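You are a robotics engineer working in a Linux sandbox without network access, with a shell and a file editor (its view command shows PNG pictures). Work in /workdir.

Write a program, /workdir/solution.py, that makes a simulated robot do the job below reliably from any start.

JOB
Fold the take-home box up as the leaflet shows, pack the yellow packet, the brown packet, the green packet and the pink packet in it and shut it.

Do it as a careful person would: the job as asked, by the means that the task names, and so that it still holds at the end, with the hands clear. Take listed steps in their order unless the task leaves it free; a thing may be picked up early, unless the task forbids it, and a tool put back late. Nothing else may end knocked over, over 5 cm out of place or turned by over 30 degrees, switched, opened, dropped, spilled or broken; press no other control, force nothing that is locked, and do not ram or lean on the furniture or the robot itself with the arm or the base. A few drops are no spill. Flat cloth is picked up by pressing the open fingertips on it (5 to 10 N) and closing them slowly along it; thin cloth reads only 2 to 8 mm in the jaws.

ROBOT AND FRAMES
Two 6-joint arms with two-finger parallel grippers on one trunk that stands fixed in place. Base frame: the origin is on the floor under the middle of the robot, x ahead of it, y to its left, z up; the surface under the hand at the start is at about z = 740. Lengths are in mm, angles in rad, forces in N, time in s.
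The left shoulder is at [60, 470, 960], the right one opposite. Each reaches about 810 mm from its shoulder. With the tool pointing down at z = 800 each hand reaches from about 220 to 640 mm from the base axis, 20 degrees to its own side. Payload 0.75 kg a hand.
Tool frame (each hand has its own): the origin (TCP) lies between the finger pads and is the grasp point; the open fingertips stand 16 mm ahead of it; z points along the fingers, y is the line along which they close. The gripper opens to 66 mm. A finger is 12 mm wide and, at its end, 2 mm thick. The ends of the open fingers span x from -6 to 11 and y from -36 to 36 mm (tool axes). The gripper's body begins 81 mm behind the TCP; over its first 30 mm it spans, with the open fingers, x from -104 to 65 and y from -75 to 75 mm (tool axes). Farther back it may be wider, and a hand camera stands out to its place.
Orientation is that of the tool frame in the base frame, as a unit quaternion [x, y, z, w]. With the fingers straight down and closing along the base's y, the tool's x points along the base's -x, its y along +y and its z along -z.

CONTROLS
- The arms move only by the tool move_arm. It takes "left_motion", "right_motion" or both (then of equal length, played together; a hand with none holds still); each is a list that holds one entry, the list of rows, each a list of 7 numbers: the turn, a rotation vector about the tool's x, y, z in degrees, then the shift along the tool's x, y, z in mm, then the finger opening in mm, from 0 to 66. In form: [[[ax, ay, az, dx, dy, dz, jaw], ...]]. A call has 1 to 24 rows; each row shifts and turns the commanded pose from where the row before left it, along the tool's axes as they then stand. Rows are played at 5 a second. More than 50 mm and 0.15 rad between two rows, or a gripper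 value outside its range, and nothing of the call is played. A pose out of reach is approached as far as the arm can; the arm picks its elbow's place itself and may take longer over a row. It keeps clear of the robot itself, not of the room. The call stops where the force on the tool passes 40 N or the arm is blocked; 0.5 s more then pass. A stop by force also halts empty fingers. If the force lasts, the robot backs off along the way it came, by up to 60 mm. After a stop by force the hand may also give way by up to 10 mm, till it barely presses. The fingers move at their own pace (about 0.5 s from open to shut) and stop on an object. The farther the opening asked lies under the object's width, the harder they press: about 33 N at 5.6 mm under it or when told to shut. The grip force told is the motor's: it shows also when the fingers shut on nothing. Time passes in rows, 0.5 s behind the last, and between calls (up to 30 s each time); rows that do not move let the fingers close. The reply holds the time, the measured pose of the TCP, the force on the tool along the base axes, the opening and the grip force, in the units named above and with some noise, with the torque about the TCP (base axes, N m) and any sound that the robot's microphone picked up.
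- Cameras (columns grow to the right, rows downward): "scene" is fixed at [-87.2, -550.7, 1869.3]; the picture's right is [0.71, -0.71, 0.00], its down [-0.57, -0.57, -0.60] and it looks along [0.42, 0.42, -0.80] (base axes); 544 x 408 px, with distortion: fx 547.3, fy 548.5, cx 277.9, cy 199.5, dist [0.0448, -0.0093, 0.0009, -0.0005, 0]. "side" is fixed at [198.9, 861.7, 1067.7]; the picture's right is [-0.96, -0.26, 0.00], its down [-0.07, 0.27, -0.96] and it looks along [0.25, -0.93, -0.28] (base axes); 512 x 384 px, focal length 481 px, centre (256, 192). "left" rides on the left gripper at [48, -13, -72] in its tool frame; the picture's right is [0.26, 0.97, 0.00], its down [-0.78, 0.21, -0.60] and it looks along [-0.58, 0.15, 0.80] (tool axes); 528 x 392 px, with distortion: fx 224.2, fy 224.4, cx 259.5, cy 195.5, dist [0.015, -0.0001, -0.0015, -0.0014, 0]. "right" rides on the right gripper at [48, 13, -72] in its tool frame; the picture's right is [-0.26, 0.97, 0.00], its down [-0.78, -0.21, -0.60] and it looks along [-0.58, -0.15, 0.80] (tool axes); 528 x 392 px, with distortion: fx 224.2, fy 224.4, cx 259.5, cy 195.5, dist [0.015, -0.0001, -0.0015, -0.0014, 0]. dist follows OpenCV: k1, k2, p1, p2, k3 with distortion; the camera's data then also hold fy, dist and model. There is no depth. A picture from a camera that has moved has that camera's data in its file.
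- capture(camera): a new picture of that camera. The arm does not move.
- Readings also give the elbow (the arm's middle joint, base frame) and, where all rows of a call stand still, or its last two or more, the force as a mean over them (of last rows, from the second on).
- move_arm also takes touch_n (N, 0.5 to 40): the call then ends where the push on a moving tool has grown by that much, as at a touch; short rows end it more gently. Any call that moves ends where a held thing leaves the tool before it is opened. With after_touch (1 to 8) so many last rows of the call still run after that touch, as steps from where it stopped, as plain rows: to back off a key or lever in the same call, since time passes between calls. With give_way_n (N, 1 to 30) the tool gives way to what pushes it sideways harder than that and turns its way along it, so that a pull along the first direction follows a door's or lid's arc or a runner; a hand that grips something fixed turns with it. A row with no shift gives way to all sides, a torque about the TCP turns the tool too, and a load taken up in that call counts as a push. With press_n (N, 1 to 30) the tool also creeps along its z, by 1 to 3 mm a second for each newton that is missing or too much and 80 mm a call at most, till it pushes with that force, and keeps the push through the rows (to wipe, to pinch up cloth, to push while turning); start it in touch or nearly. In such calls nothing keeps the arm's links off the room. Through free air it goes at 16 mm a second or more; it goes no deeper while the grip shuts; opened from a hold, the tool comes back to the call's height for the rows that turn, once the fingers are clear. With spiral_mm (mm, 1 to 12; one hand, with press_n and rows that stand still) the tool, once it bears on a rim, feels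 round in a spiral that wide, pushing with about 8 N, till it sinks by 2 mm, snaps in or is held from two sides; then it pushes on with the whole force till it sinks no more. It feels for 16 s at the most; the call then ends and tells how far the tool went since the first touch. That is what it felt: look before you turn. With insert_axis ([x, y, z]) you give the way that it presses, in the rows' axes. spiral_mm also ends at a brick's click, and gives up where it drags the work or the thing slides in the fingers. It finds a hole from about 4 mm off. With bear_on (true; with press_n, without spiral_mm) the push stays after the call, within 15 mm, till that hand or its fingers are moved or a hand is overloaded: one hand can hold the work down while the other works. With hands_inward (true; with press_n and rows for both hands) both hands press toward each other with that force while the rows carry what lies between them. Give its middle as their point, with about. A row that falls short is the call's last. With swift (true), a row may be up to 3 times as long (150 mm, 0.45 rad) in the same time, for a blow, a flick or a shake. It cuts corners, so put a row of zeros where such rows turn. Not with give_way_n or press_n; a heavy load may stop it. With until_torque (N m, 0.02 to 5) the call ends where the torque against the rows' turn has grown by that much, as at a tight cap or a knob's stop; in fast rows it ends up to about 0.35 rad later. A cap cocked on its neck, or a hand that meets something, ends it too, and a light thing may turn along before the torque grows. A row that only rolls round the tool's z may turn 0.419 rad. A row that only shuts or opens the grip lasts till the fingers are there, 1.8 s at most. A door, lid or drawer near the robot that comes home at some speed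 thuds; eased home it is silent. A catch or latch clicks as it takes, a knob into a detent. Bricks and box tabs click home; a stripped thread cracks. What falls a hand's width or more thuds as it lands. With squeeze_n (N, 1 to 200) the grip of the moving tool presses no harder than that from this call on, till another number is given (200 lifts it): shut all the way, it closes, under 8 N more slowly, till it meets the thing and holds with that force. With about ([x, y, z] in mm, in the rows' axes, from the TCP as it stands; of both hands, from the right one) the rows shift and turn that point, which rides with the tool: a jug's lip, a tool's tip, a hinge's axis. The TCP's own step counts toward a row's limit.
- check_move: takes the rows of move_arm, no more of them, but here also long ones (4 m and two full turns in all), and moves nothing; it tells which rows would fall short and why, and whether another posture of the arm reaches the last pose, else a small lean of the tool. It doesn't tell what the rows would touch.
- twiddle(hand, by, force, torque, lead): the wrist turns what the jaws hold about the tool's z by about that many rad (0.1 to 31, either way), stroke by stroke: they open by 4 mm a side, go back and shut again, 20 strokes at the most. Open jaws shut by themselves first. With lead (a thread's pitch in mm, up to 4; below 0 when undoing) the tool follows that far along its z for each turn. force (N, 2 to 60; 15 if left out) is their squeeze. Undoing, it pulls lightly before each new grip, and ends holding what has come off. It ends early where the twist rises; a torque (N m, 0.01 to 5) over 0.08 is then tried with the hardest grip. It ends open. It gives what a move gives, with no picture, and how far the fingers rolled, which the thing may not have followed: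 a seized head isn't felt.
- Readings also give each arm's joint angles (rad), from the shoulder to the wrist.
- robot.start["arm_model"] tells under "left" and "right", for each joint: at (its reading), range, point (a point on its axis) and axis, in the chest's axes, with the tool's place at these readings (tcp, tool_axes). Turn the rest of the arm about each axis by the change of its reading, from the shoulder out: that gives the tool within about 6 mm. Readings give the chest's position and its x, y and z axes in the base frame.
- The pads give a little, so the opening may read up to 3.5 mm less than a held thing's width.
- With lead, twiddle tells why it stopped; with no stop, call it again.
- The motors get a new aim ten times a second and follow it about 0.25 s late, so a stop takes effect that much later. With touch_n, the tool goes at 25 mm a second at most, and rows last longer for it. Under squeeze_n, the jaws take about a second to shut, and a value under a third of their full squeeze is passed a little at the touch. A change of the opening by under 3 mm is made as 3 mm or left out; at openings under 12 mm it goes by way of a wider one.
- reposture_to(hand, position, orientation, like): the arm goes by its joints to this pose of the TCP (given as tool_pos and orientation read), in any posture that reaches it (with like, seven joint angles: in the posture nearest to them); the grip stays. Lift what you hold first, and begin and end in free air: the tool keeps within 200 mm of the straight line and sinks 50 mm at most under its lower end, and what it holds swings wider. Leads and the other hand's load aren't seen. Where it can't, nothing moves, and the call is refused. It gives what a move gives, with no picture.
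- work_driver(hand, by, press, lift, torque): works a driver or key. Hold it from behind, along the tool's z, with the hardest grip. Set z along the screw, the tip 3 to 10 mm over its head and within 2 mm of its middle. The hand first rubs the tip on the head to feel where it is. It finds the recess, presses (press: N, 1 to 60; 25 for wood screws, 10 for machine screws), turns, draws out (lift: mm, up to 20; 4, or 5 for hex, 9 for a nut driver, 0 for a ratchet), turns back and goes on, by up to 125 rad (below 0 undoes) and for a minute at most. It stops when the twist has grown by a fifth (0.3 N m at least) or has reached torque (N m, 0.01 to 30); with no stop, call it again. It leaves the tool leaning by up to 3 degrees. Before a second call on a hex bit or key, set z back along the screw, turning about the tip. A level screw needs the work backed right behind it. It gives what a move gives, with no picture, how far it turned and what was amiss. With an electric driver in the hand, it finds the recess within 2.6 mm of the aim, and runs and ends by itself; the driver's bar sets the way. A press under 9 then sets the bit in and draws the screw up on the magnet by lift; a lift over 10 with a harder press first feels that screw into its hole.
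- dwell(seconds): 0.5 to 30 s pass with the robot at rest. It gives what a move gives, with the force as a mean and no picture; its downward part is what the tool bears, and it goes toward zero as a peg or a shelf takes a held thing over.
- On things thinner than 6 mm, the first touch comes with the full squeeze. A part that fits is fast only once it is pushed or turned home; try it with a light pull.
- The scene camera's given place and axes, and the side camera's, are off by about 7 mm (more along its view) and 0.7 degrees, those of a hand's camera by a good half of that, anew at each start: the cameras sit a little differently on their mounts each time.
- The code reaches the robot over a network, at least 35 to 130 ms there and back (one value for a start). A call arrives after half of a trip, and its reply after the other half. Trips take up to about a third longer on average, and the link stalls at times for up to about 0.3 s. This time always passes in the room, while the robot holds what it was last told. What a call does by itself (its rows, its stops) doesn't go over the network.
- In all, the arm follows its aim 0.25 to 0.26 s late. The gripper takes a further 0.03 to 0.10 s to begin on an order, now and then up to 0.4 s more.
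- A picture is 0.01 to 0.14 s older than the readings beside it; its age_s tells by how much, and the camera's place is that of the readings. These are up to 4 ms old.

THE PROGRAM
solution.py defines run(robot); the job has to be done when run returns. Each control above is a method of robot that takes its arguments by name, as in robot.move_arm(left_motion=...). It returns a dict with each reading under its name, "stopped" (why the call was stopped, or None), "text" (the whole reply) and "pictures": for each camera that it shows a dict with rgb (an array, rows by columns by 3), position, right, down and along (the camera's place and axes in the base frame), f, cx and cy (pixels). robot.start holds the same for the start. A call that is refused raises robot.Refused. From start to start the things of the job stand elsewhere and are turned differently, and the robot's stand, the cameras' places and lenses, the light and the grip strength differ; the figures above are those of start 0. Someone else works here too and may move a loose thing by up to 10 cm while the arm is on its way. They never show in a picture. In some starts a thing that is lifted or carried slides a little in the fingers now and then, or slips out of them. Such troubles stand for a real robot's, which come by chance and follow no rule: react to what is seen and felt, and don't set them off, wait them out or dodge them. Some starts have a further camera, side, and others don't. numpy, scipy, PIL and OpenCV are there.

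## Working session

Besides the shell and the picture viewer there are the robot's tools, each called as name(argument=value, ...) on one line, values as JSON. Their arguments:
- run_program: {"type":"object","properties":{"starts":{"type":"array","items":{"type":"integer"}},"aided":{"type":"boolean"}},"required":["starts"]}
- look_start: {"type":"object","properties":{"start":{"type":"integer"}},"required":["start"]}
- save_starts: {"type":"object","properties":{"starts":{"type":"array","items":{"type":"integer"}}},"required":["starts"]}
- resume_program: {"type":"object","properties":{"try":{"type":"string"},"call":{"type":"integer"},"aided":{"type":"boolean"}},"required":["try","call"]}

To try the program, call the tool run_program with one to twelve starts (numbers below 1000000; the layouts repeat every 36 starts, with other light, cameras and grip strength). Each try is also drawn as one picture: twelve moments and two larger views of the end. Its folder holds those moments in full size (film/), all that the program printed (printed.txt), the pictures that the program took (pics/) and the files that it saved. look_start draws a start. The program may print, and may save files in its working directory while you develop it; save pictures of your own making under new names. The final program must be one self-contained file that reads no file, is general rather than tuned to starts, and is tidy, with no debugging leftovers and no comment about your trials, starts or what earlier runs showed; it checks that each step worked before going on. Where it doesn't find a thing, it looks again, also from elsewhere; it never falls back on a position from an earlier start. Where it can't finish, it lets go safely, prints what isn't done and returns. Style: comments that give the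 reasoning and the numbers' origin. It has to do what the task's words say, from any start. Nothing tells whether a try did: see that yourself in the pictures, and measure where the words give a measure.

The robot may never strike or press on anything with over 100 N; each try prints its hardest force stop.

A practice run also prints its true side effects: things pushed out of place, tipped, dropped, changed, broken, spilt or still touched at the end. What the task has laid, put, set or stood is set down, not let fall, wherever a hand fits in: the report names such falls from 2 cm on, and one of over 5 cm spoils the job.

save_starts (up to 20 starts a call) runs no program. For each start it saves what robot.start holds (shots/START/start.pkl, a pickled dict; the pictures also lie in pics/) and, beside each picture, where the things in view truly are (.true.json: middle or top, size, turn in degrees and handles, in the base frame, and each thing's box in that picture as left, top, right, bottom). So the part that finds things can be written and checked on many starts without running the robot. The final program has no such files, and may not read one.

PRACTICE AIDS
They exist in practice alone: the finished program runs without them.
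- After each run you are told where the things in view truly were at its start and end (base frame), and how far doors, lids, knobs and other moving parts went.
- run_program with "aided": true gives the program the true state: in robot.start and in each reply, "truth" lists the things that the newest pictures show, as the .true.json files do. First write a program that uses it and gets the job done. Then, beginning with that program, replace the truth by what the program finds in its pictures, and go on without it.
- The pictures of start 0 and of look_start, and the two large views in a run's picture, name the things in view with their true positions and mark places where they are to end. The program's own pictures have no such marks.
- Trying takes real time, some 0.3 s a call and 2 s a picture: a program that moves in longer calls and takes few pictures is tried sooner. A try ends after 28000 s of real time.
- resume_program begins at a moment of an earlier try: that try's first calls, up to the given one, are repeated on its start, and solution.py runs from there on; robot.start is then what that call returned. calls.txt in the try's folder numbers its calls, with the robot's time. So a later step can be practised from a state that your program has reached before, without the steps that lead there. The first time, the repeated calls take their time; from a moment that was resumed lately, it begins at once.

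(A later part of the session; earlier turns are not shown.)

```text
truly, parts that move: take-home box left side turns from 90 (shut) to 0 (open) degrees: 0 at the start, 0 to 159.8 on the way, 90 at the end; take-home box left front ear turns from 90 (shut) to 0 (open) degrees: -0 at the start, -75.5 to 147.7 on the way, 89.6 at the end; take-home box left back ear turns from 90 (shut) to 0 (open) degrees: 0 at the start, -75.5 to 151.2 on the way, 89.4 at the end; take-home box front wall turns from 90 (shut) to 0 (open) degrees: -0 at the start, -0 to 90.7 on the way, 89.4 at the end; take-home box wall top turns from 90 (shut) to 0 (open) degrees: -0 at the start, -0 to 98.5 on the way, 81.8 at the end; take-home box back wall turns from 90 (shut) to 0 (open) degrees: -0 at the start, -1 to 90.6 on the way, 87.2 at the end; take-home box inner wall turns from 90 (shut) to 0 (open) degrees: 0 at the start, 0 to 110.3 on the way, 97.2 at the end; take-home box right side turns from 90 (shut) to 0 (open) degrees: 0 at the start, 0 to 160.9 on the way, 89.9 at the end
The box is folded, packed and shut.

start 57353: the program ran to its end; ended at 1154 s after 648 calls; force stops 0; side effects: none; picture: runs/099_start57353/film.png
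truly, at the start (base frame, mm): take-home box middle [420.0, 38.0, 741.0], turned -19.0 degrees; packet middle [328.0, -280.0, 752.0], turned -86.0 degrees; take-home box inside top [420.0, 40.0, 743.0], turned -19.0 degrees; packet middle [406.0, -271.0, 752.0], turned -73.0 degrees; packet middle [555.0, -318.0, 752.0], turned 161.0 degrees; packet middle [651.0, -178.0, 752.0], turned 158.0 degrees; take-home box left side middle [313.0, 75.0, 741.0], turned to 0.0 degrees (shut 90.0, open 0.0); take-home box front wall middle [385.0, -64.0, 741.0], turned to -0.0 degrees (shut 90.0, open 0.0); take-home box left front ear middle [277.0, -29.0, 741.0], turned to -0.0 degrees (shut 90.0, open 0.0); take-home box wall top middle [376.0, -88.0, 741.0], turned to -0.0 degrees (shut 90.0, open 0.0); take-home box inner wall middle [369.0, -111.0, 741.0], turned to 0.0 degrees (shut 90.0, open 0.0); take-home box back wall middle [455.0, 141.0, 741.0], turned to -0.0 degrees (shut 90.0, open 0.0); take-home box left back ear middle [348.0, 177.0, 741.0], turned to 0.0 degrees (shut 90.0, open 0.0); take-home box right side middle [527.0, 1.0, 741.0], turned to 0.0 degrees (shut 90.0, open 0.0); take-home box right front ear middle [491.0, -103.0, 741.0], turned to -0.0 degrees (shut 90.0, open 0.0); take-home box right back ear middle [561.0, 103.0, 741.0], turned to 0.0 degrees (shut 90.0, open 0.0)
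truly, at the end (base frame, mm): take-home box middle [403.0, -78.0, 741.0], turned 1.0 degrees; packet middle [462.0, -72.0, 755.0], turned -90.0 degrees; take-home box inside top [403.0, -77.0, 743.0], turned 1.0 degrees; packet middle [424.0, -71.0, 755.0], turned -90.0 degrees; packet middle [388.0, -76.0, 755.0], turned 91.0 degrees; packet middle [350.0, -72.0, 755.0], turned 91.0 degrees; take-home box wall top middle [405.0, -162.0, 785.0], turned to 82.6 degrees (shut 90.0, open 0.0); take-home box front wall middle [405.0, -165.0, 763.0], turned to 89.4 degrees (shut 90.0, open 0.0); take-home box inner wall middle [405.0, -158.0, 764.0], turned to 96.4 degrees (shut 90.0, open 0.0); take-home box lid flap middle [405.0, -154.0, 761.0], turned to 84.5 degrees (shut 90.0, open 0.0); take-home box right front ear middle [469.0, -160.0, 763.0], turned to 89.6 degrees (shut 90.0, open 0.0); take-home box left front ear middle [341.0, -163.0, 763.0], turned to 89.6 degrees (shut 90.0, open 0.0); take-home box lid middle [403.0, -71.0, 781.0], turned to 95.1 degrees (shut 90.0, open 0.0); take-home box right side middle [494.0, -76.0, 763.0], turned to 90.7 degrees (shut 90.0, open 0.0); take-home box right lid wing middle [488.0, -72.0, 765.0], turned to 96.9 degrees (shut 90.0, open 0.0); take-home box left side middle [312.0, -80.0, 763.0], turned to 90.1 degrees (shut 90.0, open 0.0)
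truly, parts that move: take-home box left side turns from 90 (shut) to 0 (open) degrees: 0 at the start, 0 to 157.8 on the way, 90.1 at the end; take-home box front wall turns from 90 (shut) to 0 (open) degrees: -0 at the start, -0.1 to 90.7 on the way, 89.4 at the end; take-home box left front ear turns from 90 (shut) to 0 (open) degrees: -0 at the start, -69 to 149.2 on the way, 89.6 at the end; take-home box wall top turns from 90 (shut) to 0 (open) degrees: -0 at the start, -0 to 98.3 on the way, 82.6 at the end; take-home box inner wall turns from 90 (shut) to 0 (open) degrees: 0 at the start, 0 to 109.8 on the way, 96.4 at the end; take-home box back wall turns from 90 (shut) to 0 (open) degrees: -0 at the start, -1.2 to 90.6 on the way, 87.2 at the end; take-home box left back ear turns from 90 (shut) to 0 (open) degrees: 0 at the start, -69 to 150.5 on the way, 89.4 at the end; take-home box right side turns from 90 (shut) to 0 (open) degrees: 0 at the start, 0 to 161.1 on the way, 90.7 at the end
Trouble when trying to pack the pink packet: stopped in row 4 (right hand): the held thing left the tool; the commanded pose is now the measured one
The box is folded, packed and shut.

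start 68894: the program ran to its end; ended at 1039 s after 608 calls; force stops 0; side effects: none; picture: runs/099_start68894/film.png
truly, at the start (base frame, mm): take-home box middle [354.0, 75.0, 741.0], turned 5.0 degrees; packet middle [329.0, -146.0, 754.0], turned -90.0 degrees; take-home box inside top [353.0, 77.0, 743.0], turned 5.0 degrees; packet middle [383.0, -187.0, 752.0], turned -91.0 degrees; packet middle [438.0, -243.0, 752.0], turned 90.0 degrees; packet middle [558.0, -193.0, 752.0], turned -85.0 degrees; take-home box back wall middle [344.0, 183.0, 741.0], turned to -0.0 degrees (shut 90.0, open 0.0); take-home box left side middle [241.0, 65.0, 741.0], turned to 0.0 degrees (shut 90.0, open 0.0); take-home box left back ear middle [231.0, 172.0, 741.0], turned to 0.0 degrees (shut 90.0, open 0.0); take-home box right side middle [466.0, 85.0, 741.0], turned to 0.0 degrees (shut 90.0, open 0.0); take-home box front wall middle [364.0, -33.0, 741.0], turned to -0.0 degrees (shut 90.0, open 0.0); take-home box right back ear middle [456.0, 193.0, 741.0], turned to 0.0 degrees (shut 90.0, open 0.0); take-home box wall top middle [366.0, -58.0, 741.0], turned to -0.0 degrees (shut 90.0, open 0.0); take-home box left front ear middle [251.0, -45.0, 741.0], turned to -0.0 degrees (shut 90.0, open 0.0); take-home box lid middle [334.0, 285.0, 741.0], turned to 0.0 degrees (shut 90.0, open 0.0); take-home box inner wall middle [368.0, -82.0, 741.0], turned to -0.0 degrees (shut 90.0, open 0.0)
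truly, at the end (base frame, mm): take-home box middle [391.0, -78.0, 741.0], turned 1.0 degrees; packet middle [448.0, -75.0, 755.0], turned -91.0 degrees; take-home box inside top [391.0, -77.0, 743.0], turned 1.0 degrees; packet middle [410.0, -72.0, 755.0], turned 90.0 degrees; packet middle [372.0, -71.0, 755.0], turned -90.0 degrees; packet middle [333.0, -75.0, 755.0], turned -90.0 degrees; take-home box wall top middle [392.0, -162.0, 785.0], turned to 81.2 degrees (shut 90.0, open 0.0); take-home box front wall middle [392.0, -165.0, 763.0], turned to 89.4 degrees (shut 90.0, open 0.0); take-home box inner wall middle [392.0, -158.0, 764.0], turned to 97.7 degrees (shut 90.0, open 0.0); take-home box right front ear middle [456.0, -161.0, 763.0], turned to 89.5 degrees (shut 90.0, open 0.0); take-home box lid flap middle [392.0, -154.0, 761.0], turned to 84.4 degrees (shut 90.0, open 0.0); take-home box left front ear middle [327.0, -162.0, 763.0], turned to 89.5 degrees (shut 90.0, open 0.0); take-home box lid middle [391.0, -71.0, 781.0], turned to 95.1 degrees (shut 90.0, open 0.0); take-home box right side middle [483.0, -78.0, 763.0], turned to 89.8 degrees (shut 90.0, open 0.0); take-home box right lid wing middle [478.0, -73.0, 765.0], turned to 91.0 degrees (shut 90.0, open 0.0); take-home box left side middle [299.0, -79.0, 763.0], turned to 89.8 degrees (shut 90.0, open 0.0)
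truly, parts that move: take-home box back wall turns from 90 (shut) to 0 (open) degrees: -0 at the start, -1.1 to 90.6 on the way, 87.2 at the end; take-home box left side turns from 90 (shut) to 0 (open) degrees: 0 at the start, 0 to 159.7 on the way, 89.8 at the end; take-home box left back ear turns from 90 (shut) to 0 (open) degrees: 0 at the start, -75 to 150.7 on the way, 89.3 at the end; take-home box right side turns from 90 (shut) to 0 (open) degrees: 0 at the start, 0 to 160.9 on the way, 89.8 at the end; take-home box front wall turns from 90 (shut) to 0 (open) degrees: -0 at the start, -0 to 90.7 on the way, 89.4 at the end; take-home box right back ear turns from 90 (shut) to 0 (open) degrees: 0 at the start, -78.7 to 148.8 on the way, 89.3 at the end; take-home box wall top turns from 90 (shut) to 0 (open) degrees: -0 at the start, -0 to 98.2 on the way, 81.2 at the end; take-home box left front ear turns from 90 (shut) to 0 (open) degrees: -0 at the start, -75 to 149.5 on the way, 89.5 at the end
The box is folded, packed and shut.

start 70235: the program ran to its end; ended at 1071 s after 618 calls; force stops 0; side effects: none; picture: runs/099_start70235/film.png
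truly, at the start (base frame, mm): take-home box middle [390.0, 108.0, 741.0], turned 30.0 degrees; packet middle [285.0, -298.0, 752.0], turned -107.0 degrees; take-home box inside top [389.0, 110.0, 743.0], turned 30.0 degrees; packet middle [380.0, -165.0, 752.0], turned 165.0 degrees; packet middle [569.0, -193.0, 752.0], turned -142.0 degrees; packet middle [556.0, -330.0, 752.0], turned -166.0 degrees; take-home box left side middle [292.0, 52.0, 741.0], turned to 0.0 degrees (shut 90.0, open 0.0); take-home box left front ear middle [348.0, -44.0, 741.0], turned to -0.0 degrees (shut 90.0, open 0.0); take-home box front wall middle [445.0, 15.0, 741.0], turned to -0.0 degrees (shut 90.0, open 0.0); take-home box wall top middle [457.0, -7.0, 741.0], turned to -0.0 degrees (shut 90.0, open 0.0); take-home box inner wall middle [469.0, -28.0, 741.0], turned to 0.0 degrees (shut 90.0, open 0.0); take-home box left back ear middle [239.0, 145.0, 741.0], turned to 0.0 degrees (shut 90.0, open 0.0); take-home box back wall middle [336.0, 202.0, 741.0], turned to -0.0 degrees (shut 90.0, open 0.0); take-home box right side middle [488.0, 165.0, 741.0], turned to 0.0 degrees (shut 90.0, open 0.0); take-home box right front ear middle [543.0, 70.0, 741.0], turned to -0.0 degrees (shut 90.0, open 0.0); take-home box right back ear middle [434.0, 258.0, 741.0], turned to 0.0 degrees (shut 90.0, open 0.0)
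truly, at the end (base frame, mm): take-home box middle [378.0, -80.0, 741.0], turned 1.0 degrees; packet middle [435.0, -77.0, 755.0], turned -90.0 degrees; take-home box inside top [378.0, -78.0, 743.0], turned 1.0 degrees; packet middle [396.0, -72.0, 755.0], turned 90.0 degrees; packet middle [357.0, -77.0, 755.0], turned -89.0 degrees; packet middle [317.0, -76.0, 755.0], turned -90.0 degrees; take-home box wall top middle [379.0, -163.0, 785.0], turned to 85.3 degrees (shut 90.0, open 0.0); take-home box front wall middle [379.0, -166.0, 763.0], turned to 89.3 degrees (shut 90.0, open 0.0); take-home box right front ear middle [443.0, -162.0, 763.0], turned to 89.5 degrees (shut 90.0, open 0.0); take-home box inner wall middle [379.0, -159.0, 764.0], turned to 93.7 degrees (shut 90.0, open 0.0); take-home box lid flap middle [379.0, -155.0, 761.0], turned to 84.5 degrees (shut 90.0, open 0.0); take-home box left front ear middle [314.0, -164.0, 763.0], turned to 89.5 degrees (shut 90.0, open 0.0); take-home box lid middle [378.0, -73.0, 781.0], turned to 95.1 degrees (shut 90.0, open 0.0); take-home box right side middle [469.0, -79.0, 763.0], turned to 90.2 degrees (shut 90.0, open 0.0); take-home box right lid wing middle [464.0, -74.0, 765.0], turned to 91.1 degrees (shut 90.0, open 0.0); take-home box left side middle [286.0, -81.0, 763.0], turned to 89.6 degrees (shut 90.0, open 0.0)
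truly, parts that move: take-home box left side turns from 90 (shut) to 0 (open) degrees: 0 at the start, 0 to 157.9 on the way, 89.6 at the end; take-home box left front ear turns from 90 (shut) to 0 (open) degrees: -0 at the start, -69.4 to 149.9 on the way, 89.5 at the end; take-home box front wall turns from 90 (shut) to 0 (open) degrees: -0 at the start, -0 to 90.6 on the way, 89.3 at the end; take-home box wall top turns from 90 (shut) to 0 (open) degrees: -0 at the start, -0 to 98 on the way, 85.3 at the end; take-home box inner wall turns from 90 (shut) to 0 (open) degrees: 0 at the start, 0 to 109.2 on the way, 93.7 at the end; take-home box left back ear turns from 90 (shut) to 0 (open) degrees: 0 at the start, -69.4 to 149.6 on the way, 89.3 at the end; take-home box back wall turns from 90 (shut) to 0 (open) degrees: -0 at the start, -1.2 to 90.6 on the way, 87.2 at the end; take-home box right side turns from 90 (shut) to 0 (open) degrees: 0 at the start, 0 to 160.5 on the way, 90.2 at the end
The box is folded, packed and shut.

start 81576: the program ran to its end; ended at 1087 s after 649 calls; force stops 1, the hardest at 40 N; side effects: none; picture: runs/099_start81576/film.png
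truly, at the start (base frame, mm): take-home box middle [434.0, 80.0, 741.0], turned -3.0 degrees; packet middle [293.0, -255.0, 752.0], turned -106.0 degrees; take-home box inside top [434.0, 82.0, 743.0], turned -3.0 degrees; packet middle [472.0, -328.0, 752.0], turned 8.0 degrees; packet middle [619.0, -212.0, 752.0], turned -97.0 degrees; packet middle [507.0, -196.0, 752.0], turned -46.0 degrees; take-home box left side middle [321.0, 86.0, 741.0], turned to 0.0 degrees (shut 90.0, open 0.0); take-home box left front ear middle [316.0, -25.0, 741.0], turned to -0.0 degrees (shut 90.0, open 0.0); take-home box front wall middle [429.0, -28.0, 741.0], turned to -0.0 degrees (shut 90.0, open 0.0); take-home box left back ear middle [327.0, 193.0, 741.0], turned to 0.0 degrees (shut 90.0, open 0.0); take-home box wall top middle [428.0, -53.0, 741.0], turned to -0.0 degrees (shut 90.0, open 0.0); take-home box back wall middle [439.0, 188.0, 741.0], turned to -0.0 degrees (shut 90.0, open 0.0); take-home box inner wall middle [427.0, -77.0, 741.0], turned to 0.0 degrees (shut 90.0, open 0.0); take-home box right side middle [547.0, 75.0, 741.0], turned to 0.0 degrees (shut 90.0, open 0.0); take-home box right front ear middle [542.0, -35.0, 741.0], turned to -0.0 degrees (shut 90.0, open 0.0); take-home box left lid wing middle [341.0, 299.0, 741.0], turned to 0.0 degrees (shut 90.0, open 0.0)
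truly, at the end (base frame, mm): take-home box middle [381.0, -82.0, 741.0], turned 2.0 degrees; packet middle [438.0, -70.0, 755.0], turned -88.0 degrees; take-home box inside top [381.0, -80.0, 743.0], turned 2.0 degrees; packet middle [403.0, -77.0, 755.0], turned 93.0 degrees; packet middle [363.0, -82.0, 755.0], turned -86.0 degrees; packet middle [323.0, -80.0, 755.0], turned -78.0 degrees; take-home box wall top middle [384.0, -165.0, 785.0], turned to 88.5 degrees (shut 90.0, open 0.0); take-home box front wall middle [384.0, -168.0, 763.0], turned to 89.3 degrees (shut 90.0, open 0.0); take-home box inner wall middle [384.0, -161.0, 764.0], turned to 90.6 degrees (shut 90.0, open 0.0); take-home box right front ear middle [448.0, -163.0, 763.0], turned to 89.5 degrees (shut 90.0, open 0.0); take-home box lid flap middle [383.0, -157.0, 761.0], turned to 84.5 degrees (shut 90.0, open 0.0); take-home box left front ear middle [319.0, -167.0, 763.0], turned to 89.5 degrees (shut 90.0, open 0.0); take-home box lid middle [381.0, -75.0, 781.0], turned to 95.1 degrees (shut 90.0, open 0.0); take-home box right side middle [472.0, -79.0, 763.0], turned to 89.9 degrees (shut 90.0, open 0.0); take-home box right lid wing middle [467.0, -74.0, 765.0], turned to 92.4 degrees (shut 90.0, open 0.0); take-home box left side middle [289.0, -85.0, 763.0], turned to 89.6 degrees (shut 90.0, open 0.0)
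truly, parts that move: take-home box left side turns from 90 (shut) to 0 (open) degrees: 0 at the start, 0 to 159.1 on the way, 89.6 at the end; take-home box left front ear turns from 90 (shut) to 0 (open) degrees: -0 at the start, -73.1 to 150.5 on the way, 89.5 at the end; take-home box front wall turns from 90 (shut) to 0 (open) degrees: -0 at the start, -0.1 to 90.6 on the way, 89.3 at the end; take-home box left back ear turns from 90 (shut) to 0 (open) degrees: 0 at the start, -73.1 to 150.2 on the way, 89.3 at the end; take-home box wall top turns from 90 (shut) to 0 (open) degrees: -0 at the start, -0 to 98.5 on the way, 88.5 at the end; take-home box back wall turns from 90 (shut) to 0 (open) degrees: -0 at the start, -0.7 to 90.6 on the way, 87.2 at the end; take-home box inner wall turns from 90 (shut) to 0 (open) degrees: 0 at the start, 0 to 109.5 on the way, 90.6 at the end; take-home box right side turns from 90 (shut) to 0 (open) degrees: 0 at the start, 0 to 161 on the way, 89.9 at the end
Trouble when trying to fold the front wall: stopped in row 2 (left hand): the force on the tool passed its limit at 40 N (the readings are from after the stop); the commanded pose is now the measured one
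The box is folded, packed and shut.

start 92917: the program ran to its end; ended at 1159 s after 665 calls; force stops 0; side effects: none; picture: runs/099_start92917/film.png
truly, at the start (base frame, mm): take-home box middle [487.0, 174.0, 742.0], turned 22.0 degrees; packet middle [403.0, -132.0, 752.0], turned 56.0 degrees; take-home box inside top [486.0, 176.0, 743.0], turned 22.0 degrees; packet middle [477.0, -256.0, 752.0], turned 7.0 degrees; packet middle [603.0, -50.0, 752.0], turned -9.0 degrees; packet middle [642.0, -233.0, 752.0], turned -43.0 degrees; take-home box left side middle [382.0, 133.0, 742.0], turned to -0.0 degrees (shut 90.0, open 0.0); take-home box left front ear middle [423.0, 30.0, 742.0], turned to -0.0 degrees (shut 90.0, open 0.0); take-home box left back ear middle [342.0, 233.0, 742.0], turned to 0.0 degrees (shut 90.0, open 0.0); take-home box front wall middle [527.0, 74.0, 742.0], turned to -0.0 degrees (shut 90.0, open 0.0); take-home box back wall middle [447.0, 275.0, 742.0], turned to -0.1 degrees (shut 90.0, open 0.0); take-home box wall top middle [536.0, 51.0, 742.0], turned to 0.0 degrees (shut 90.0, open 0.0); take-home box inner wall middle [545.0, 28.0, 742.0], turned to 0.0 degrees (shut 90.0, open 0.0); take-home box left lid wing middle [312.0, 335.0, 741.0], turned to 0.0 degrees (shut 90.0, open 0.0); take-home box lid middle [409.0, 371.0, 741.0], turned to 0.1 degrees (shut 90.0, open 0.0); take-home box right side middle [592.0, 216.0, 742.0], turned to -0.0 degrees (shut 90.0, open 0.0)
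truly, at the end (base frame, mm): take-home box middle [381.0, -85.0, 741.0], turned 0.0 degrees; packet middle [437.0, -87.0, 755.0], turned -91.0 degrees; take-home box inside top [381.0, -83.0, 743.0], turned 0.0 degrees; packet middle [399.0, -81.0, 755.0], turned 89.0 degrees; packet middle [363.0, -85.0, 755.0], turned 89.0 degrees; packet middle [324.0, -82.0, 755.0], turned -91.0 degrees; take-home box wall top middle [380.0, -169.0, 785.0], turned to 90.6 degrees (shut 90.0, open 0.0); take-home box front wall middle [380.0, -172.0, 763.0], turned to 89.3 degrees (shut 90.0, open 0.0); take-home box inner wall middle [380.0, -165.0, 763.0], turned to 88.5 degrees (shut 90.0, open 0.0); take-home box right front ear middle [445.0, -169.0, 763.0], turned to 89.5 degrees (shut 90.0, open 0.0); take-home box lid flap middle [380.0, -160.0, 761.0], turned to 84.4 degrees (shut 90.0, open 0.0); take-home box left front ear middle [316.0, -168.0, 763.0], turned to 89.5 degrees (shut 90.0, open 0.0); take-home box lid middle [381.0, -78.0, 781.0], turned to 95.1 degrees (shut 90.0, open 0.0); take-home box right side middle [472.0, -85.0, 763.0], turned to 90.2 degrees (shut 90.0, open 0.0); take-home box right lid wing middle [468.0, -81.0, 765.0], turned to 89.5 degrees (shut 90.0, open 0.0); take-home box left side middle [289.0, -85.0, 763.0], turned to 89.7 degrees (shut 90.0, open 0.0)
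truly, parts that move: take-home box left side turns from 90 (shut) to 0 (open) degrees: -0 at the start, -1.1 to 158.2 on the way, 89.7 at the end; take-home box left front ear turns from 90 (shut) to 0 (open) degrees: -0 at the start, -70.1 to 149.4 on the way, 89.5 at the end; take-home box left back ear turns from 90 (shut) to 0 (open) degrees: 0 at the start, -70 to 150.3 on the way, 89.3 at the end; take-home box front wall turns from 90 (shut) to 0 (open) degrees: -0 at the start, -0 to 90.7 on the way, 89.3 at the end; take-home box back wall turns from 90 (shut) to 0 (open) degrees: -0.1 at the start, -0.7 to 90.6 on the way, 87.2 at the end; take-home box wall top turns from 90 (shut) to 0 (open) degrees: 0 at the start, 0 to 98.4 on the way, 90.6 at the end; take-home box inner wall turns from 90 (shut) to 0 (open) degrees: 0 at the start, 0 to 109.1 on the way, 88.5 at the end; take-home box left lid wing turns from 90 (shut) to 0 (open) degrees: 0 at the start, -2.5 to 158.4 on the way, 89.4 at the end
Trouble when trying to pack the pink packet: stopped in row 8 (right hand): the held thing left the tool; the commanded pose is now the measured one
The box is folded, packed and shut.

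start 104258: the program ran to its end; ended at 1146 s after 645 calls; force stops 0; side effects: none; picture: runs/099_start104258/film.png
truly, at the start (base frame, mm): take-home box middle [465.0, 201.0, 741.0], turned 9.0 degrees; packet middle [291.0, -172.0, 752.0], turned -93.0 degrees; take-home box inside top [465.0, 203.0, 743.0], turned 9.0 degrees; packet middle [395.0, -141.0, 752.0], turned 58.0 degrees; packet middle [484.0, -114.0, 752.0], turned -85.0 degrees; packet middle [620.0, -207.0, 752.0], turned -23.0 degrees; take-home box left front ear middle [370.0, 75.0, 741.0], turned to -0.0 degrees (shut 90.0, open 0.0); take-home box left side middle [353.0, 185.0, 741.0], turned to 0.0 degrees (shut 90.0, open 0.0); take-home box front wall middle [481.0, 94.0, 741.0], turned to -0.0 degrees (shut 90.0, open 0.0); take-home box wall top middle [485.0, 70.0, 741.0], turned to -0.0 degrees (shut 90.0, open 0.0); take-home box inner wall middle [489.0, 46.0, 741.0], turned to 0.0 degrees (shut 90.0, open 0.0); take-home box left back ear middle [338.0, 291.0, 741.0], turned to 0.0 degrees (shut 90.0, open 0.0); take-home box back wall middle [449.0, 308.0, 741.0], turned to -0.0 degrees (shut 90.0, open 0.0); take-home box right front ear middle [593.0, 109.0, 741.0], turned to -0.0 degrees (shut 90.0, open 0.0); take-home box right side middle [577.0, 218.0, 741.0], turned to 0.0 degrees (shut 90.0, open 0.0); take-home box left lid wing middle [331.0, 398.0, 741.0], turned to 0.0 degrees (shut 90.0, open 0.0)
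truly, at the end (base frame, mm): take-home box middle [397.0, -79.0, 741.0], turned 1.0 degrees; packet middle [454.0, -72.0, 755.0], turned -89.0 degrees; take-home box inside top [397.0, -78.0, 743.0], turned 1.0 degrees; packet middle [417.0, -74.0, 755.0], turned 90.0 degrees; packet middle [379.0, -75.0, 755.0], turned 90.0 degrees; packet middle [341.0, -74.0, 755.0], turned -89.0 degrees; take-home box wall top middle [399.0, -163.0, 785.0], turned to 80.1 degrees (shut 90.0, open 0.0); take-home box front wall middle [399.0, -166.0, 763.0], turned to 89.4 degrees (shut 90.0, open 0.0); take-home box inner wall middle [398.0, -159.0, 765.0], turned to 98.9 degrees (shut 90.0, open 0.0); take-home box right front ear middle [463.0, -162.0, 763.0], turned to 89.5 degrees (shut 90.0, open 0.0); take-home box lid flap middle [398.0, -155.0, 761.0], turned to 84.4 degrees (shut 90.0, open 0.0); take-home box left front ear middle [334.0, -164.0, 763.0], turned to 89.5 degrees (shut 90.0, open 0.0); take-home box lid middle [397.0, -72.0, 781.0], turned to 95.1 degrees (shut 90.0, open 0.0); take-home box right side middle [489.0, -78.0, 763.0], turned to 89.8 degrees (shut 90.0, open 0.0); take-home box right lid wing middle [483.0, -73.0, 765.0], turned to 91.9 degrees (shut 90.0, open 0.0); take-home box left side middle [305.0, -81.0, 763.0], turned to 89.6 degrees (shut 90.0, open 0.0)
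truly, parts that move: take-home box left front ear turns from 90 (shut) to 0 (open) degrees: -0 at the start, -70.4 to 150.1 on the way, 89.5 at the end; take-home box left side turns from 90 (shut) to 0 (open) degrees: 0 at the start, 0 to 158.2 on the way, 89.6 at the end; take-home box front wall turns from 90 (shut) to 0 (open) degrees: -0 at the start, -0 to 90.6 on the way, 89.4 at the end; take-home box wall top turns from 90 (shut) to 0 (open) degrees: -0 at the start, -0 to 98.1 on the way, 80.1 at the end; take-home box inner wall turns from 90 (shut) to 0 (open) degrees: 0 at the start, 0 to 110.1 on the way, 98.9 at the end; take-home box left back ear turns from 90 (shut) to 0 (open) degrees: 0 at the start, -70.3 to 150.3 on the way, 89.3 at the end; take-home box back wall turns from 90 (shut) to 0 (open) degrees: -0 at the start, -1.2 to 90.6 on the way, 87.2 at the end; take-home box right front ear turns from 90 (shut) to 0 (open) degrees: -0 at the start, -78.2 to 149.5 on the way, 89.5 at the end
Trouble when trying to pack the green packet: stopped in row 4 (right hand): the held thing left the tool; the commanded pose is now the measured one
The box is folded, packed and shut.

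start 215599: the program ran to its end; ended at 1072 s after 623 calls; force stops 0; side effects: none; picture: runs/099_start215599/film.png
truly, at the start (base frame, mm): take-home box middle [483.0, 201.0, 742.0], turned -12.0 degrees; packet middle [422.0, -170.0, 752.0], turned -102.0 degrees; take-home box inside top [483.0, 203.0, 743.0], turned -12.0 degrees; packet middle [299.0, 4.0, 752.0], turned -98.0 degrees; packet middle [580.0, -52.0, 752.0], turned -97.0 degrees; packet middle [598.0, -189.0, 752.0], turned 29.0 degrees; take-home box left front ear middle [350.0, 116.0, 742.0], turned to -0.0 degrees (shut 90.0, open 0.0); take-home box left side middle [372.0, 224.0, 742.0], turned to -0.0 degrees (shut 90.0, open 0.0); take-home box front wall middle [461.0, 95.0, 742.0], turned to -0.0 degrees (shut 90.0, open 0.0); take-home box wall top middle [456.0, 71.0, 742.0], turned to 0.0 degrees (shut 90.0, open 0.0); take-home box inner wall middle [451.0, 47.0, 742.0], turned to 0.0 degrees (shut 90.0, open 0.0); take-home box left back ear middle [394.0, 329.0, 742.0], turned to 0.0 degrees (shut 90.0, open 0.0); take-home box right front ear middle [571.0, 70.0, 742.0], turned to -0.0 degrees (shut 90.0, open 0.0); take-home box back wall middle [505.0, 307.0, 742.0], turned to -0.1 degrees (shut 90.0, open 0.0); take-home box right side middle [594.0, 179.0, 742.0], turned to -0.0 degrees (shut 90.0, open 0.0)
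truly, at the end (base frame, mm): take-home box middle [398.0, -75.0, 741.0], turned 2.0 degrees; packet middle [459.0, -65.0, 755.0], turned -89.0 degrees; take-home box inside top [398.0, -73.0, 743.0], turned 2.0 degrees; packet middle [420.0, -67.0, 755.0], turned -89.0 degrees; packet middle [382.0, -59.0, 755.0], turned -84.0 degrees; packet middle [344.0, -79.0, 755.0], turned -84.0 degrees; take-home box wall top middle [400.0, -158.0, 785.0], turned to 85.5 degrees (shut 90.0, open 0.0); take-home box front wall middle [400.0, -161.0, 763.0], turned to 89.3 degrees (shut 90.0, open 0.0); take-home box inner wall middle [400.0, -154.0, 764.0], turned to 93.5 degrees (shut 90.0, open 0.0); take-home box lid flap middle [400.0, -150.0, 761.0], turned to 84.5 degrees (shut 90.0, open 0.0); take-home box right front ear middle [465.0, -156.0, 763.0], turned to 89.5 degrees (shut 90.0, open 0.0); take-home box left front ear middle [336.0, -160.0, 763.0], turned to 89.5 degrees (shut 90.0, open 0.0); take-home box lid middle [398.0, -67.0, 781.0], turned to 95.1 degrees (shut 90.0, open 0.0); take-home box right side middle [489.0, -72.0, 763.0], turned to 89.9 degrees (shut 90.0, open 0.0); take-home box right lid wing middle [485.0, -67.0, 765.0], turned to 90.4 degrees (shut 90.0, open 0.0); take-home box left side middle [306.0, -77.0, 763.0], turned to 89.6 degrees (shut 90.0, open 0.0)
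truly, parts that move: take-home box left front ear turns from 90 (shut) to 0 (open) degrees: -0 at the start, -69.8 to 148.4 on the way, 89.5 at the end; take-home box left side turns from 90 (shut) to 0 (open) degrees: -0 at the start, -0 to 158.1 on the way, 89.6 at the end; take-home box front wall turns from 90 (shut) to 0 (open) degrees: -0 at the start, -0.1 to 90.8 on the way, 89.3 at the end; take-home box wall top turns from 90 (shut) to 0 (open) degrees: 0 at the start, 0 to 98.2 on the way, 85.5 at the end; take-home box inner wall turns from 90 (shut) to 0 (open) degrees: 0 at the start, 0 to 109.3 on the way, 93.5 at the end; take-home box left back ear turns from 90 (shut) to 0 (open) degrees: 0 at the start, -69.8 to 150.1 on the way, 89.3 at the end; take-home box right front ear turns from 90 (shut) to 0 (open) degrees: -0 at the start, -78.8 to 148.8 on the way, 89.5 at the end; take-home box back wall turns from 90 (shut) to 0 (open) degrees: -0.1 at the start, -1.2 to 90.6 on the way, 87.2 at the end
The box is folded, packed and shut.

start 326940: the program ran to its end; ended at 1177 s after 672 calls; force stops 0; side effects: none; picture: runs/099_start326940/film.png
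truly, at the start (base frame, mm): take-home box middle [459.0, 153.0, 742.0], turned 19.0 degrees; packet middle [425.0, -81.0, 752.0], turned 4.0 degrees; take-home box inside top [459.0, 155.0, 743.0], turned 19.0 degrees; packet middle [415.0, -190.0, 752.0], turned -81.0 degrees; packet middle [535.0, -141.0, 752.0], turned 81.0 degrees; packet middle [676.0, -177.0, 752.0], turned 91.0 degrees; take-home box left side middle [352.0, 117.0, 742.0], turned to -0.0 degrees (shut 90.0, open 0.0); take-home box left back ear middle [318.0, 219.0, 742.0], turned to 0.0 degrees (shut 90.0, open 0.0); take-home box left front ear middle [388.0, 13.0, 742.0], turned to -0.0 degrees (shut 90.0, open 0.0); take-home box back wall middle [424.0, 256.0, 742.0], turned to -0.1 degrees (shut 90.0, open 0.0); take-home box front wall middle [494.0, 51.0, 742.0], turned to -0.0 degrees (shut 90.0, open 0.0); take-home box wall top middle [502.0, 27.0, 742.0], turned to 0.0 degrees (shut 90.0, open 0.0); take-home box left lid wing middle [292.0, 323.0, 741.0], turned to 0.0 degrees (shut 90.0, open 0.0); take-home box inner wall middle [510.0, 4.0, 742.0], turned to 0.0 degrees (shut 90.0, open 0.0); take-home box lid middle [391.0, 353.0, 741.0], turned to 0.1 degrees (shut 90.0, open 0.0); take-home box right side middle [566.0, 190.0, 742.0], turned to -0.0 degrees (shut 90.0, open 0.0)
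truly, at the end (base frame, mm): take-home box middle [378.0, -76.0, 741.0], turned 2.0 degrees; packet middle [435.0, -66.0, 755.0], turned 92.0 degrees; take-home box inside top [378.0, -74.0, 743.0], turned 2.0 degrees; packet middle [401.0, -67.0, 755.0], turned -86.0 degrees; packet middle [360.0, -75.0, 755.0], turned 93.0 degrees; packet middle [321.0, -76.0, 755.0], turned 92.0 degrees; take-home box wall top middle [381.0, -159.0, 785.0], turned to 82.5 degrees (shut 90.0, open 0.0); take-home box front wall middle [381.0, -162.0, 763.0], turned to 89.4 degrees (shut 90.0, open 0.0); take-home box inner wall middle [381.0, -155.0, 764.0], turned to 96.5 degrees (shut 90.0, open 0.0); take-home box right front ear middle [445.0, -156.0, 763.0], turned to 89.6 degrees (shut 90.0, open 0.0); take-home box lid flap middle [381.0, -151.0, 761.0], turned to 84.5 degrees (shut 90.0, open 0.0); take-home box left front ear middle [316.0, -161.0, 763.0], turned to 89.5 degrees (shut 90.0, open 0.0); take-home box lid middle [378.0, -68.0, 781.0], turned to 95.1 degrees (shut 90.0, open 0.0); take-home box right side middle [469.0, -72.0, 763.0], turned to 90.1 degrees (shut 90.0, open 0.0); take-home box right lid wing middle [464.0, -67.0, 765.0], turned to 92.7 degrees (shut 90.0, open 0.0); take-home box left side middle [286.0, -79.0, 763.0], turned to 89.6 degrees (shut 90.0, open 0.0)
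truly, parts that move: take-home box left side turns from 90 (shut) to 0 (open) degrees: -0 at the start, -0.5 to 158.8 on the way, 89.6 at the end; take-home box left back ear turns from 90 (shut) to 0 (open) degrees: 0 at the start, -72.1 to 149.7 on the way, 89.3 at the end; take-home box left front ear turns from 90 (shut) to 0 (open) degrees: -0 at the start, -72.2 to 149.4 on the way, 89.5 at the end; take-home box back wall turns from 90 (shut) to 0 (open) degrees: -0.1 at the start, -0.5 to 90.6 on the way, 87.2 at the end; take-home box front wall turns from 90 (shut) to 0 (open) degrees: -0 at the start, -0 to 90.7 on the way, 89.4 at the end; take-home box wall top turns from 90 (shut) to 0 (open) degrees: 0 at the start, 0 to 98.4 on the way, 82.5 at the end; take-home box left lid wing turns from 90 (shut) to 0 (open) degrees: 0 at the start, -1.9 to 164.7 on the way, 94.2 at the end; take-home box inner wall turns from 90 (shut) to 0 (open) degrees: 0 at the start, 0 to 108.8 on the way, 96.5 at the end
The box is folded, packed and shut.

start 438281: the program ran to its end; ended at 1073 s after 629 calls; force stops 0; side effects: none; picture: runs/099_start438281/film.png
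truly, at the start (base frame, mm): take-home box middle [421.0, 106.0, 741.0], turned -12.0 degrees; packet middle [312.0, -153.0, 752.0], turned 104.0 degrees; take-home box inside top [422.0, 108.0, 743.0], turned -12.0 degrees; packet middle [559.0, -153.0, 752.0], turned -91.0 degrees; packet middle [493.0, -135.0, 752.0], turned -89.0 degrees; packet middle [646.0, -153.0, 752.0], turned 106.0 degrees; take-home box left side middle [311.0, 131.0, 741.0], turned to 0.0 degrees (shut 90.0, open 0.0); take-home box back wall middle [444.0, 212.0, 741.0], turned to -0.0 degrees (shut 90.0, open 0.0); take-home box left back ear middle [334.0, 236.0, 741.0], turned to 0.0 degrees (shut 90.0, open 0.0); take-home box front wall middle [398.0, 1.0, 741.0], turned to -0.0 degrees (shut 90.0, open 0.0); take-home box right side middle [532.0, 82.0, 741.0], turned to 0.0 degrees (shut 90.0, open 0.0); take-home box left front ear middle [287.0, 23.0, 741.0], turned to -0.0 degrees (shut 90.0, open 0.0); take-home box wall top middle [393.0, -24.0, 741.0], turned to -0.0 degrees (shut 90.0, open 0.0); take-home box right back ear middle [554.0, 188.0, 741.0], turned to 0.0 degrees (shut 90.0, open 0.0); take-home box lid middle [466.0, 313.0, 741.0], turned to 0.0 degrees (shut 90.0, open 0.0); take-home box left lid wing middle [366.0, 338.0, 741.0], turned to 0.0 degrees (shut 90.0, open 0.0)
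truly, at the end (base frame, mm): take-home box middle [395.0, -76.0, 741.0], turned -1.0 degrees; packet middle [456.0, -69.0, 755.0], turned 91.0 degrees; take-home box inside top [395.0, -74.0, 743.0], turned -1.0 degrees; packet middle [416.0, -69.0, 755.0], turned -91.0 degrees; packet middle [381.0, -72.0, 755.0], turned -90.0 degrees; packet middle [340.0, -71.0, 755.0], turned 89.0 degrees; take-home box wall top middle [394.0, -159.0, 785.0], turned to 86.9 degrees (shut 90.0, open 0.0); take-home box front wall middle [394.0, -162.0, 763.0], turned to 89.4 degrees (shut 90.0, open 0.0); take-home box inner wall middle [394.0, -156.0, 764.0], turned to 92.8 degrees (shut 90.0, open 0.0); take-home box right front ear middle [458.0, -160.0, 763.0], turned to 89.6 degrees (shut 90.0, open 0.0); take-home box lid flap middle [394.0, -151.0, 761.0], turned to 83.7 degrees (shut 90.0, open 0.0); take-home box left front ear middle [330.0, -158.0, 763.0], turned to 89.5 degrees (shut 90.0, open 0.0); take-home box lid middle [395.0, -69.0, 781.0], turned to 95.1 degrees (shut 90.0, open 0.0); take-home box right side middle [486.0, -77.0, 763.0], turned to 90.4 degrees (shut 90.0, open 0.0); take-home box right lid wing middle [481.0, -72.0, 765.0], turned to 92.6 degrees (shut 90.0, open 0.0); take-home box left side middle [304.0, -74.0, 763.0], turned to 89.6 degrees (shut 90.0, open 0.0)
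truly, parts that move: take-home box left side turns from 90 (shut) to 0 (open) degrees: 0 at the start, 0 to 158.7 on the way, 89.6 at the end; take-home box back wall turns from 90 (shut) to 0 (open) degrees: -0 at the start, -1 to 90.6 on the way, 87.2 at the end; take-home box left back ear turns from 90 (shut) to 0 (open) degrees: 0 at the start, -71.8 to 150.5 on the way, 89.3 at the end; take-home box front wall turns from 90 (shut) to 0 (open) degrees: -0 at the start, -0.1 to 90.6 on the way, 89.4 at the end; take-home box right side turns from 90 (shut) to 0 (open) degrees: 0 at the start, 0 to 160.7 on the way, 90.4 at the end; take-home box left front ear turns from 90 (shut) to 0 (open) degrees: -0 at the start, -71.8 to 149.1 on the way, 89.5 at the end; take-home box wall top turns from 90 (shut) to 0 (open) degrees: -0 at the start, -0 to 98.2 on the way, 86.9 at the end; take-home box right back ear turns from 90 (shut) to 0 (open) degrees: 0 at the start, -78.2 to 149.6 on the way, 89.4 at the end
The box is folded, packed and shut.
```

```bash
cd /workdir && sed -n '/def fold_front/,/def shift/p' src/9b_fold.py; grep -n "^def \|^class \|    def " src/9b_fold.py src/7_rig.py
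```

```text
    def fold_front(self):
        """Take the front a stage on: off the table, up, or over the ears and home."""
        left, right = self.left, self.right
        if not left.holding:
            self.stand_by(right)
        if self.hold(left, 0, 38, leaning(33, 90), 19 if self.box['front wall'] < 25 else 12):
            self.watch(right, 30, -90, 220, 'front wall')
        wall, rolled = self.box['front wall'], self.rolled()
        edge = self.edge_of('inner wall') - PANELS['front wall'].crease
        hinge = Hinge(PANELS['front wall'].crease, -V, norm(edge))
        if edge[2] < 45 and rolled < 55 or wall < 15:
            self.expect('front wall', 2 if edge[2] < 8 else 45, 0, 75)
            self.expect('inner wall', 8, -3, 30)
            self.box['wall top'] = 8
            if edge[2] < 8:     # pressed on its edge, the front curls at its two weak creases
                self.prise(right, left, Hinge(PANELS['wall top'].crease, -V, 46.6), across(8, 8), 3.3, 52)
            else:
                self.raise_front(hinge)
            self.watch(right, 30, -90, 220, 'front wall')
            return
        # Let go, the wall springs back to about 50 degrees, unless its tabs are in their slots.
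        standing, self.clicks = wall > 80, 0
        self.expect('front wall', 89, 42, 95)
        self.expect('inner wall', 90, 0, 100)
        self.box['wall top'] = 90
        if standing:
            self.fly({right: Aim(vec(0, -76, 70), across(0), 36)})
        else:
            self.roll_front(hinge, heading([-edge[1], edge[2]]), wall, rolled)
        self.lock_front()
        if self.clicks or standing:
            # A press on the wall's top seats the tabs fully.
            self.go(right, Aim(vec(0, -81, 62), across(0), 0), still=2)
            self.go(right, vec(0, -81, 48), Aim(vec(0, -81, 46), push=-UP * 18), step=5, still=2)
        self.watch(right, 30, -55, 220, 'front wall')
        if self.box['front wall'] > 80 and (self.clicks >= 2 or standing):
            self.box.lock()

    def raise_front(self, hinge):
        (point, out, length), axes = hinge, across(14, 15)
        offset, aims = finger(axes, out, OPEN), []
        for angle in range(10, 105, 12):
            (along, ahead), face = arc(out, UP, angle), arc(out, UP, max(angle, 72))[0]
            aims.append(Aim(point + along * length - ahead * MID - face * np.interp(angle, [10, 60], [11, 20]) - offset,
                            push=ahead * 3 - along * max(0, (60 - angle) / 12)))
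        self.fly({self.right: Aim(point + out * (length + 9) + UP * 60 - offset, axes, OPEN)})
        self.go(self.right, point + out * (length + 7) + UP * 4 - offset, step=15, learn=True)
        self.go(self.right, *aims, still=8)
        self.go(self.right, aims[-1].tip + UP * 25 + out * 5, still=0)

    def roll_front(self, hinge, chord, wall, rolled):
        """Stand the front up against the ears and roll its upper part down behind them: the inner
        finger turns it over while the outer one keeps the wall upright."""
        arm, (point, out, length), axes = self.right, hinge, across(42)
        # The inner wall's angle from flat, how far along it the inner finger pushes, the hand's
        # lean, and the opening that keeps the outer finger at the wall, 10 mm under its top. Pushed
        # nearer its edge at first, it would curl away under the finger with the wall still slanting.
        stages = [(90, 15, 42, 43), (105, 18, 42, 46), (120, 21, 44, 49), (135, 24, 45, 46),
                  (150, 27, 39, 45), (165, 29, 29, 45), (180, 29, 20, 42), (195, 29, 14, 39),
                  (210, 29, 8, 35), (225, 29, 4, 31)]
        if rolled < 55:     # still straight enough for the inner finger to push it up
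            jaw, side, radii, first = 43, V, np.linspace(length - 11, 63, 6), chord - 15
        else:               # it passes under the inner finger while the outer one pushes the wall
            jaw, side, radii, first, stages = OPEN, out, [35] * 6, wall - 25, stages[4:]
        aims = []
        for angle, radius in zip(np.linspace(first, 90, 6), radii):
            along, ahead = arc(out, UP, angle)
            tip = point + along * radius - ahead * 3
            opening = np.clip((tip[2] - 6) * 1.5, 0, jaw) if side is V else jaw     # clear of the table
            aims.append(Aim(tip - finger(axes, side, opening), axes, opening,
                            ahead * (4 if side is V else 6) * (angle > first + 15)))
        self.fly({arm: aims[0]._replace(tip=vec(0, aims[0].tip[1] - 15, 105))})
        self.go(arm, aims[0].tip - V * 5, learn=True)
        self.go(arm, *aims[1:])
        aims = []
        for angle, radius, lean, jaw in stages:
            along, ahead = arc(out, UP, angle)
            crease = point + UP * 43.1 + out * MID + arc(out, UP, min(angle, 180))[0] * 6.7
            push = vec(0, np.interp(angle, [90, 120, 150, 180], [4, 4.5, 2.5, 0]), 8 * ahead[2])
            if rolled >= 55:    # only the outer finger has to push, until the inner one gets there
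                push = V * 5 + UP * push[2] * np.clip((angle - 80 - min(rolled, 115)) / 30, 0, 1)
            tip = crease + along * radius - ahead * 2.5
            aims.append(Aim(tip - finger(across(lean), V, jaw), across(lean), jaw, push))
        if rolled >= 55:        # the jaws are quicker than the arm, and mustn't shove the box
            self.go(arm, self.box.local(arm.aim.tip) + out * 4, aims[0], step=3)
        for part in filter(None, (aims[:-6], aims[-6:-3], aims[-3:])):
            self.slide(arm, *part)

    def lock_front(self):
        """Pinch the double wall at its foot, and slide the fingers down it till the tabs click."""
        arm, foot = self.right, vec(0, -82, 10)
        self.slide(arm, Aim(foot + V * 10, across(0), 36), step=4, still=2)
        for jaw in (26, 20, 14, 0):
            self.slide(arm, Aim(foot + V * (max(jaw, 10) / 2 - 6), jaw=jaw), still=2)
        # The tabs may stick on the base. Leaning the hand lifts the inner wall against the outer one.
        for lean in (8, 12, 16):
            if arm.width < 11.5:    # two layers of card and the ears between them
                break
            for axes in (across(lean), across(0)):
                self.slide(arm, Aim(foot, axes), still=5)
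        self.press(self.left, 6)
        self.slide(arm, Aim(foot), still=2, squeeze_n=12)
        for force in (8, 12, 16, 19, 22):
            if self.clicks >= 2 or not 5 < arm.width < 13:
                break
            self.slide(arm, Aim(foot - UP * 2, push=-UP * force))
        self.slide(arm, Aim(self.tip(arm)))
        self.slide(arm, Aim(self.tip(arm), jaw=28), still=2, squeeze_n=200)
        self.rise(arm, 62)

    def shift(self, goal):
src/9b_fold.py:19:class Folder(Bench):
src/9b_fold.py:20:    def __init__(self, robot):
src/9b_fold.py:24:    def swing(self):
src/9b_fold.py:27:    def look(self):
src/9b_fold.py:40:    def expect_lid(self, wall, most):
src/9b_fold.py:44:    def reached(self, arm, hinge):
src/9b_fold.py:50:    def prise(self, arm, holder, hinge, axes, lift, top):
src/9b_fold.py:63:        def at(angle, force):
src/9b_fold.py:92:    def bend(self, arm, holder, hinge, axes, now, top, resistance):
src/9b_fold.py:99:        def at(angle, extra=0.0):
src/9b_fold.py:142:    def unbend(self, arm, hinge, axes, now, rest):
src/9b_fold.py:146:        def at(angle):
src/9b_fold.py:159:    def raise_flap(self, name):
src/9b_fold.py:197:    def fold_ear(self, name):
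src/9b_fold.py:212:        def at(angle, sign):
src/9b_fold.py:234:    def edge_of(self, name):
src/9b_fold.py:238:    def rolled(self):
src/9b_fold.py:241:    def fold_front(self):
src/9b_fold.py:279:    def raise_front(self, hinge):
src/9b_fold.py:291:    def roll_front(self, hinge, chord, wall, rolled):
src/9b_fold.py:329:    def lock_front(self):
src/9b_fold.py:351:    def shift(self, goal):
src/7_rig.py:10:def viewing(axes, x, y, distance):
src/7_rig.py:18:class Rig:
src/7_rig.py:21:    def __init__(self, robot):
src/7_rig.py:31:    def note(self, reply):
src/7_rig.py:36:    def send(self, rows, **options):
src/7_rig.py:45:    def play(self, paths, still=1, learn=False, **options):
src/7_rig.py:64:    def recover(self, arm):
src/7_rig.py:76:    def grip(self, arm, jaw, still=2, **options):
src/7_rig.py:82:    def to_room(self, aim, last, frame=None):
src/7_rig.py:88:    def path(self, arm, *aims, step=40.0, frame=None):
src/7_rig.py:95:    def go(self, arm, *aims, step=40.0, frame=None, **options):
src/7_rig.py:99:    def fly(self, aims, frame=None):
src/7_rig.py:104:    def slide(self, arm, *aims, step=40.0, **options):
src/7_rig.py:116:    def wait(self, seconds):
src/7_rig.py:119:    def tip(self, arm):
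src/7_rig.py:122:    def raised(self, arm, height):
src/7_rig.py:128:    def rise(self, arm, height):
src/7_rig.py:134:    def hold(self, arm, u, v, axes, force, jaw=0.0):
src/7_rig.py:148:    def press(self, arm, force):
src/7_rig.py:152:    def braced(self, arm, sideways, steps=1):
src/7_rig.py:158:    def capture(self, *cameras):
src/7_rig.py:162:    def expect(self, name, angle, low, high):
src/7_rig.py:167:    def look(self):
```

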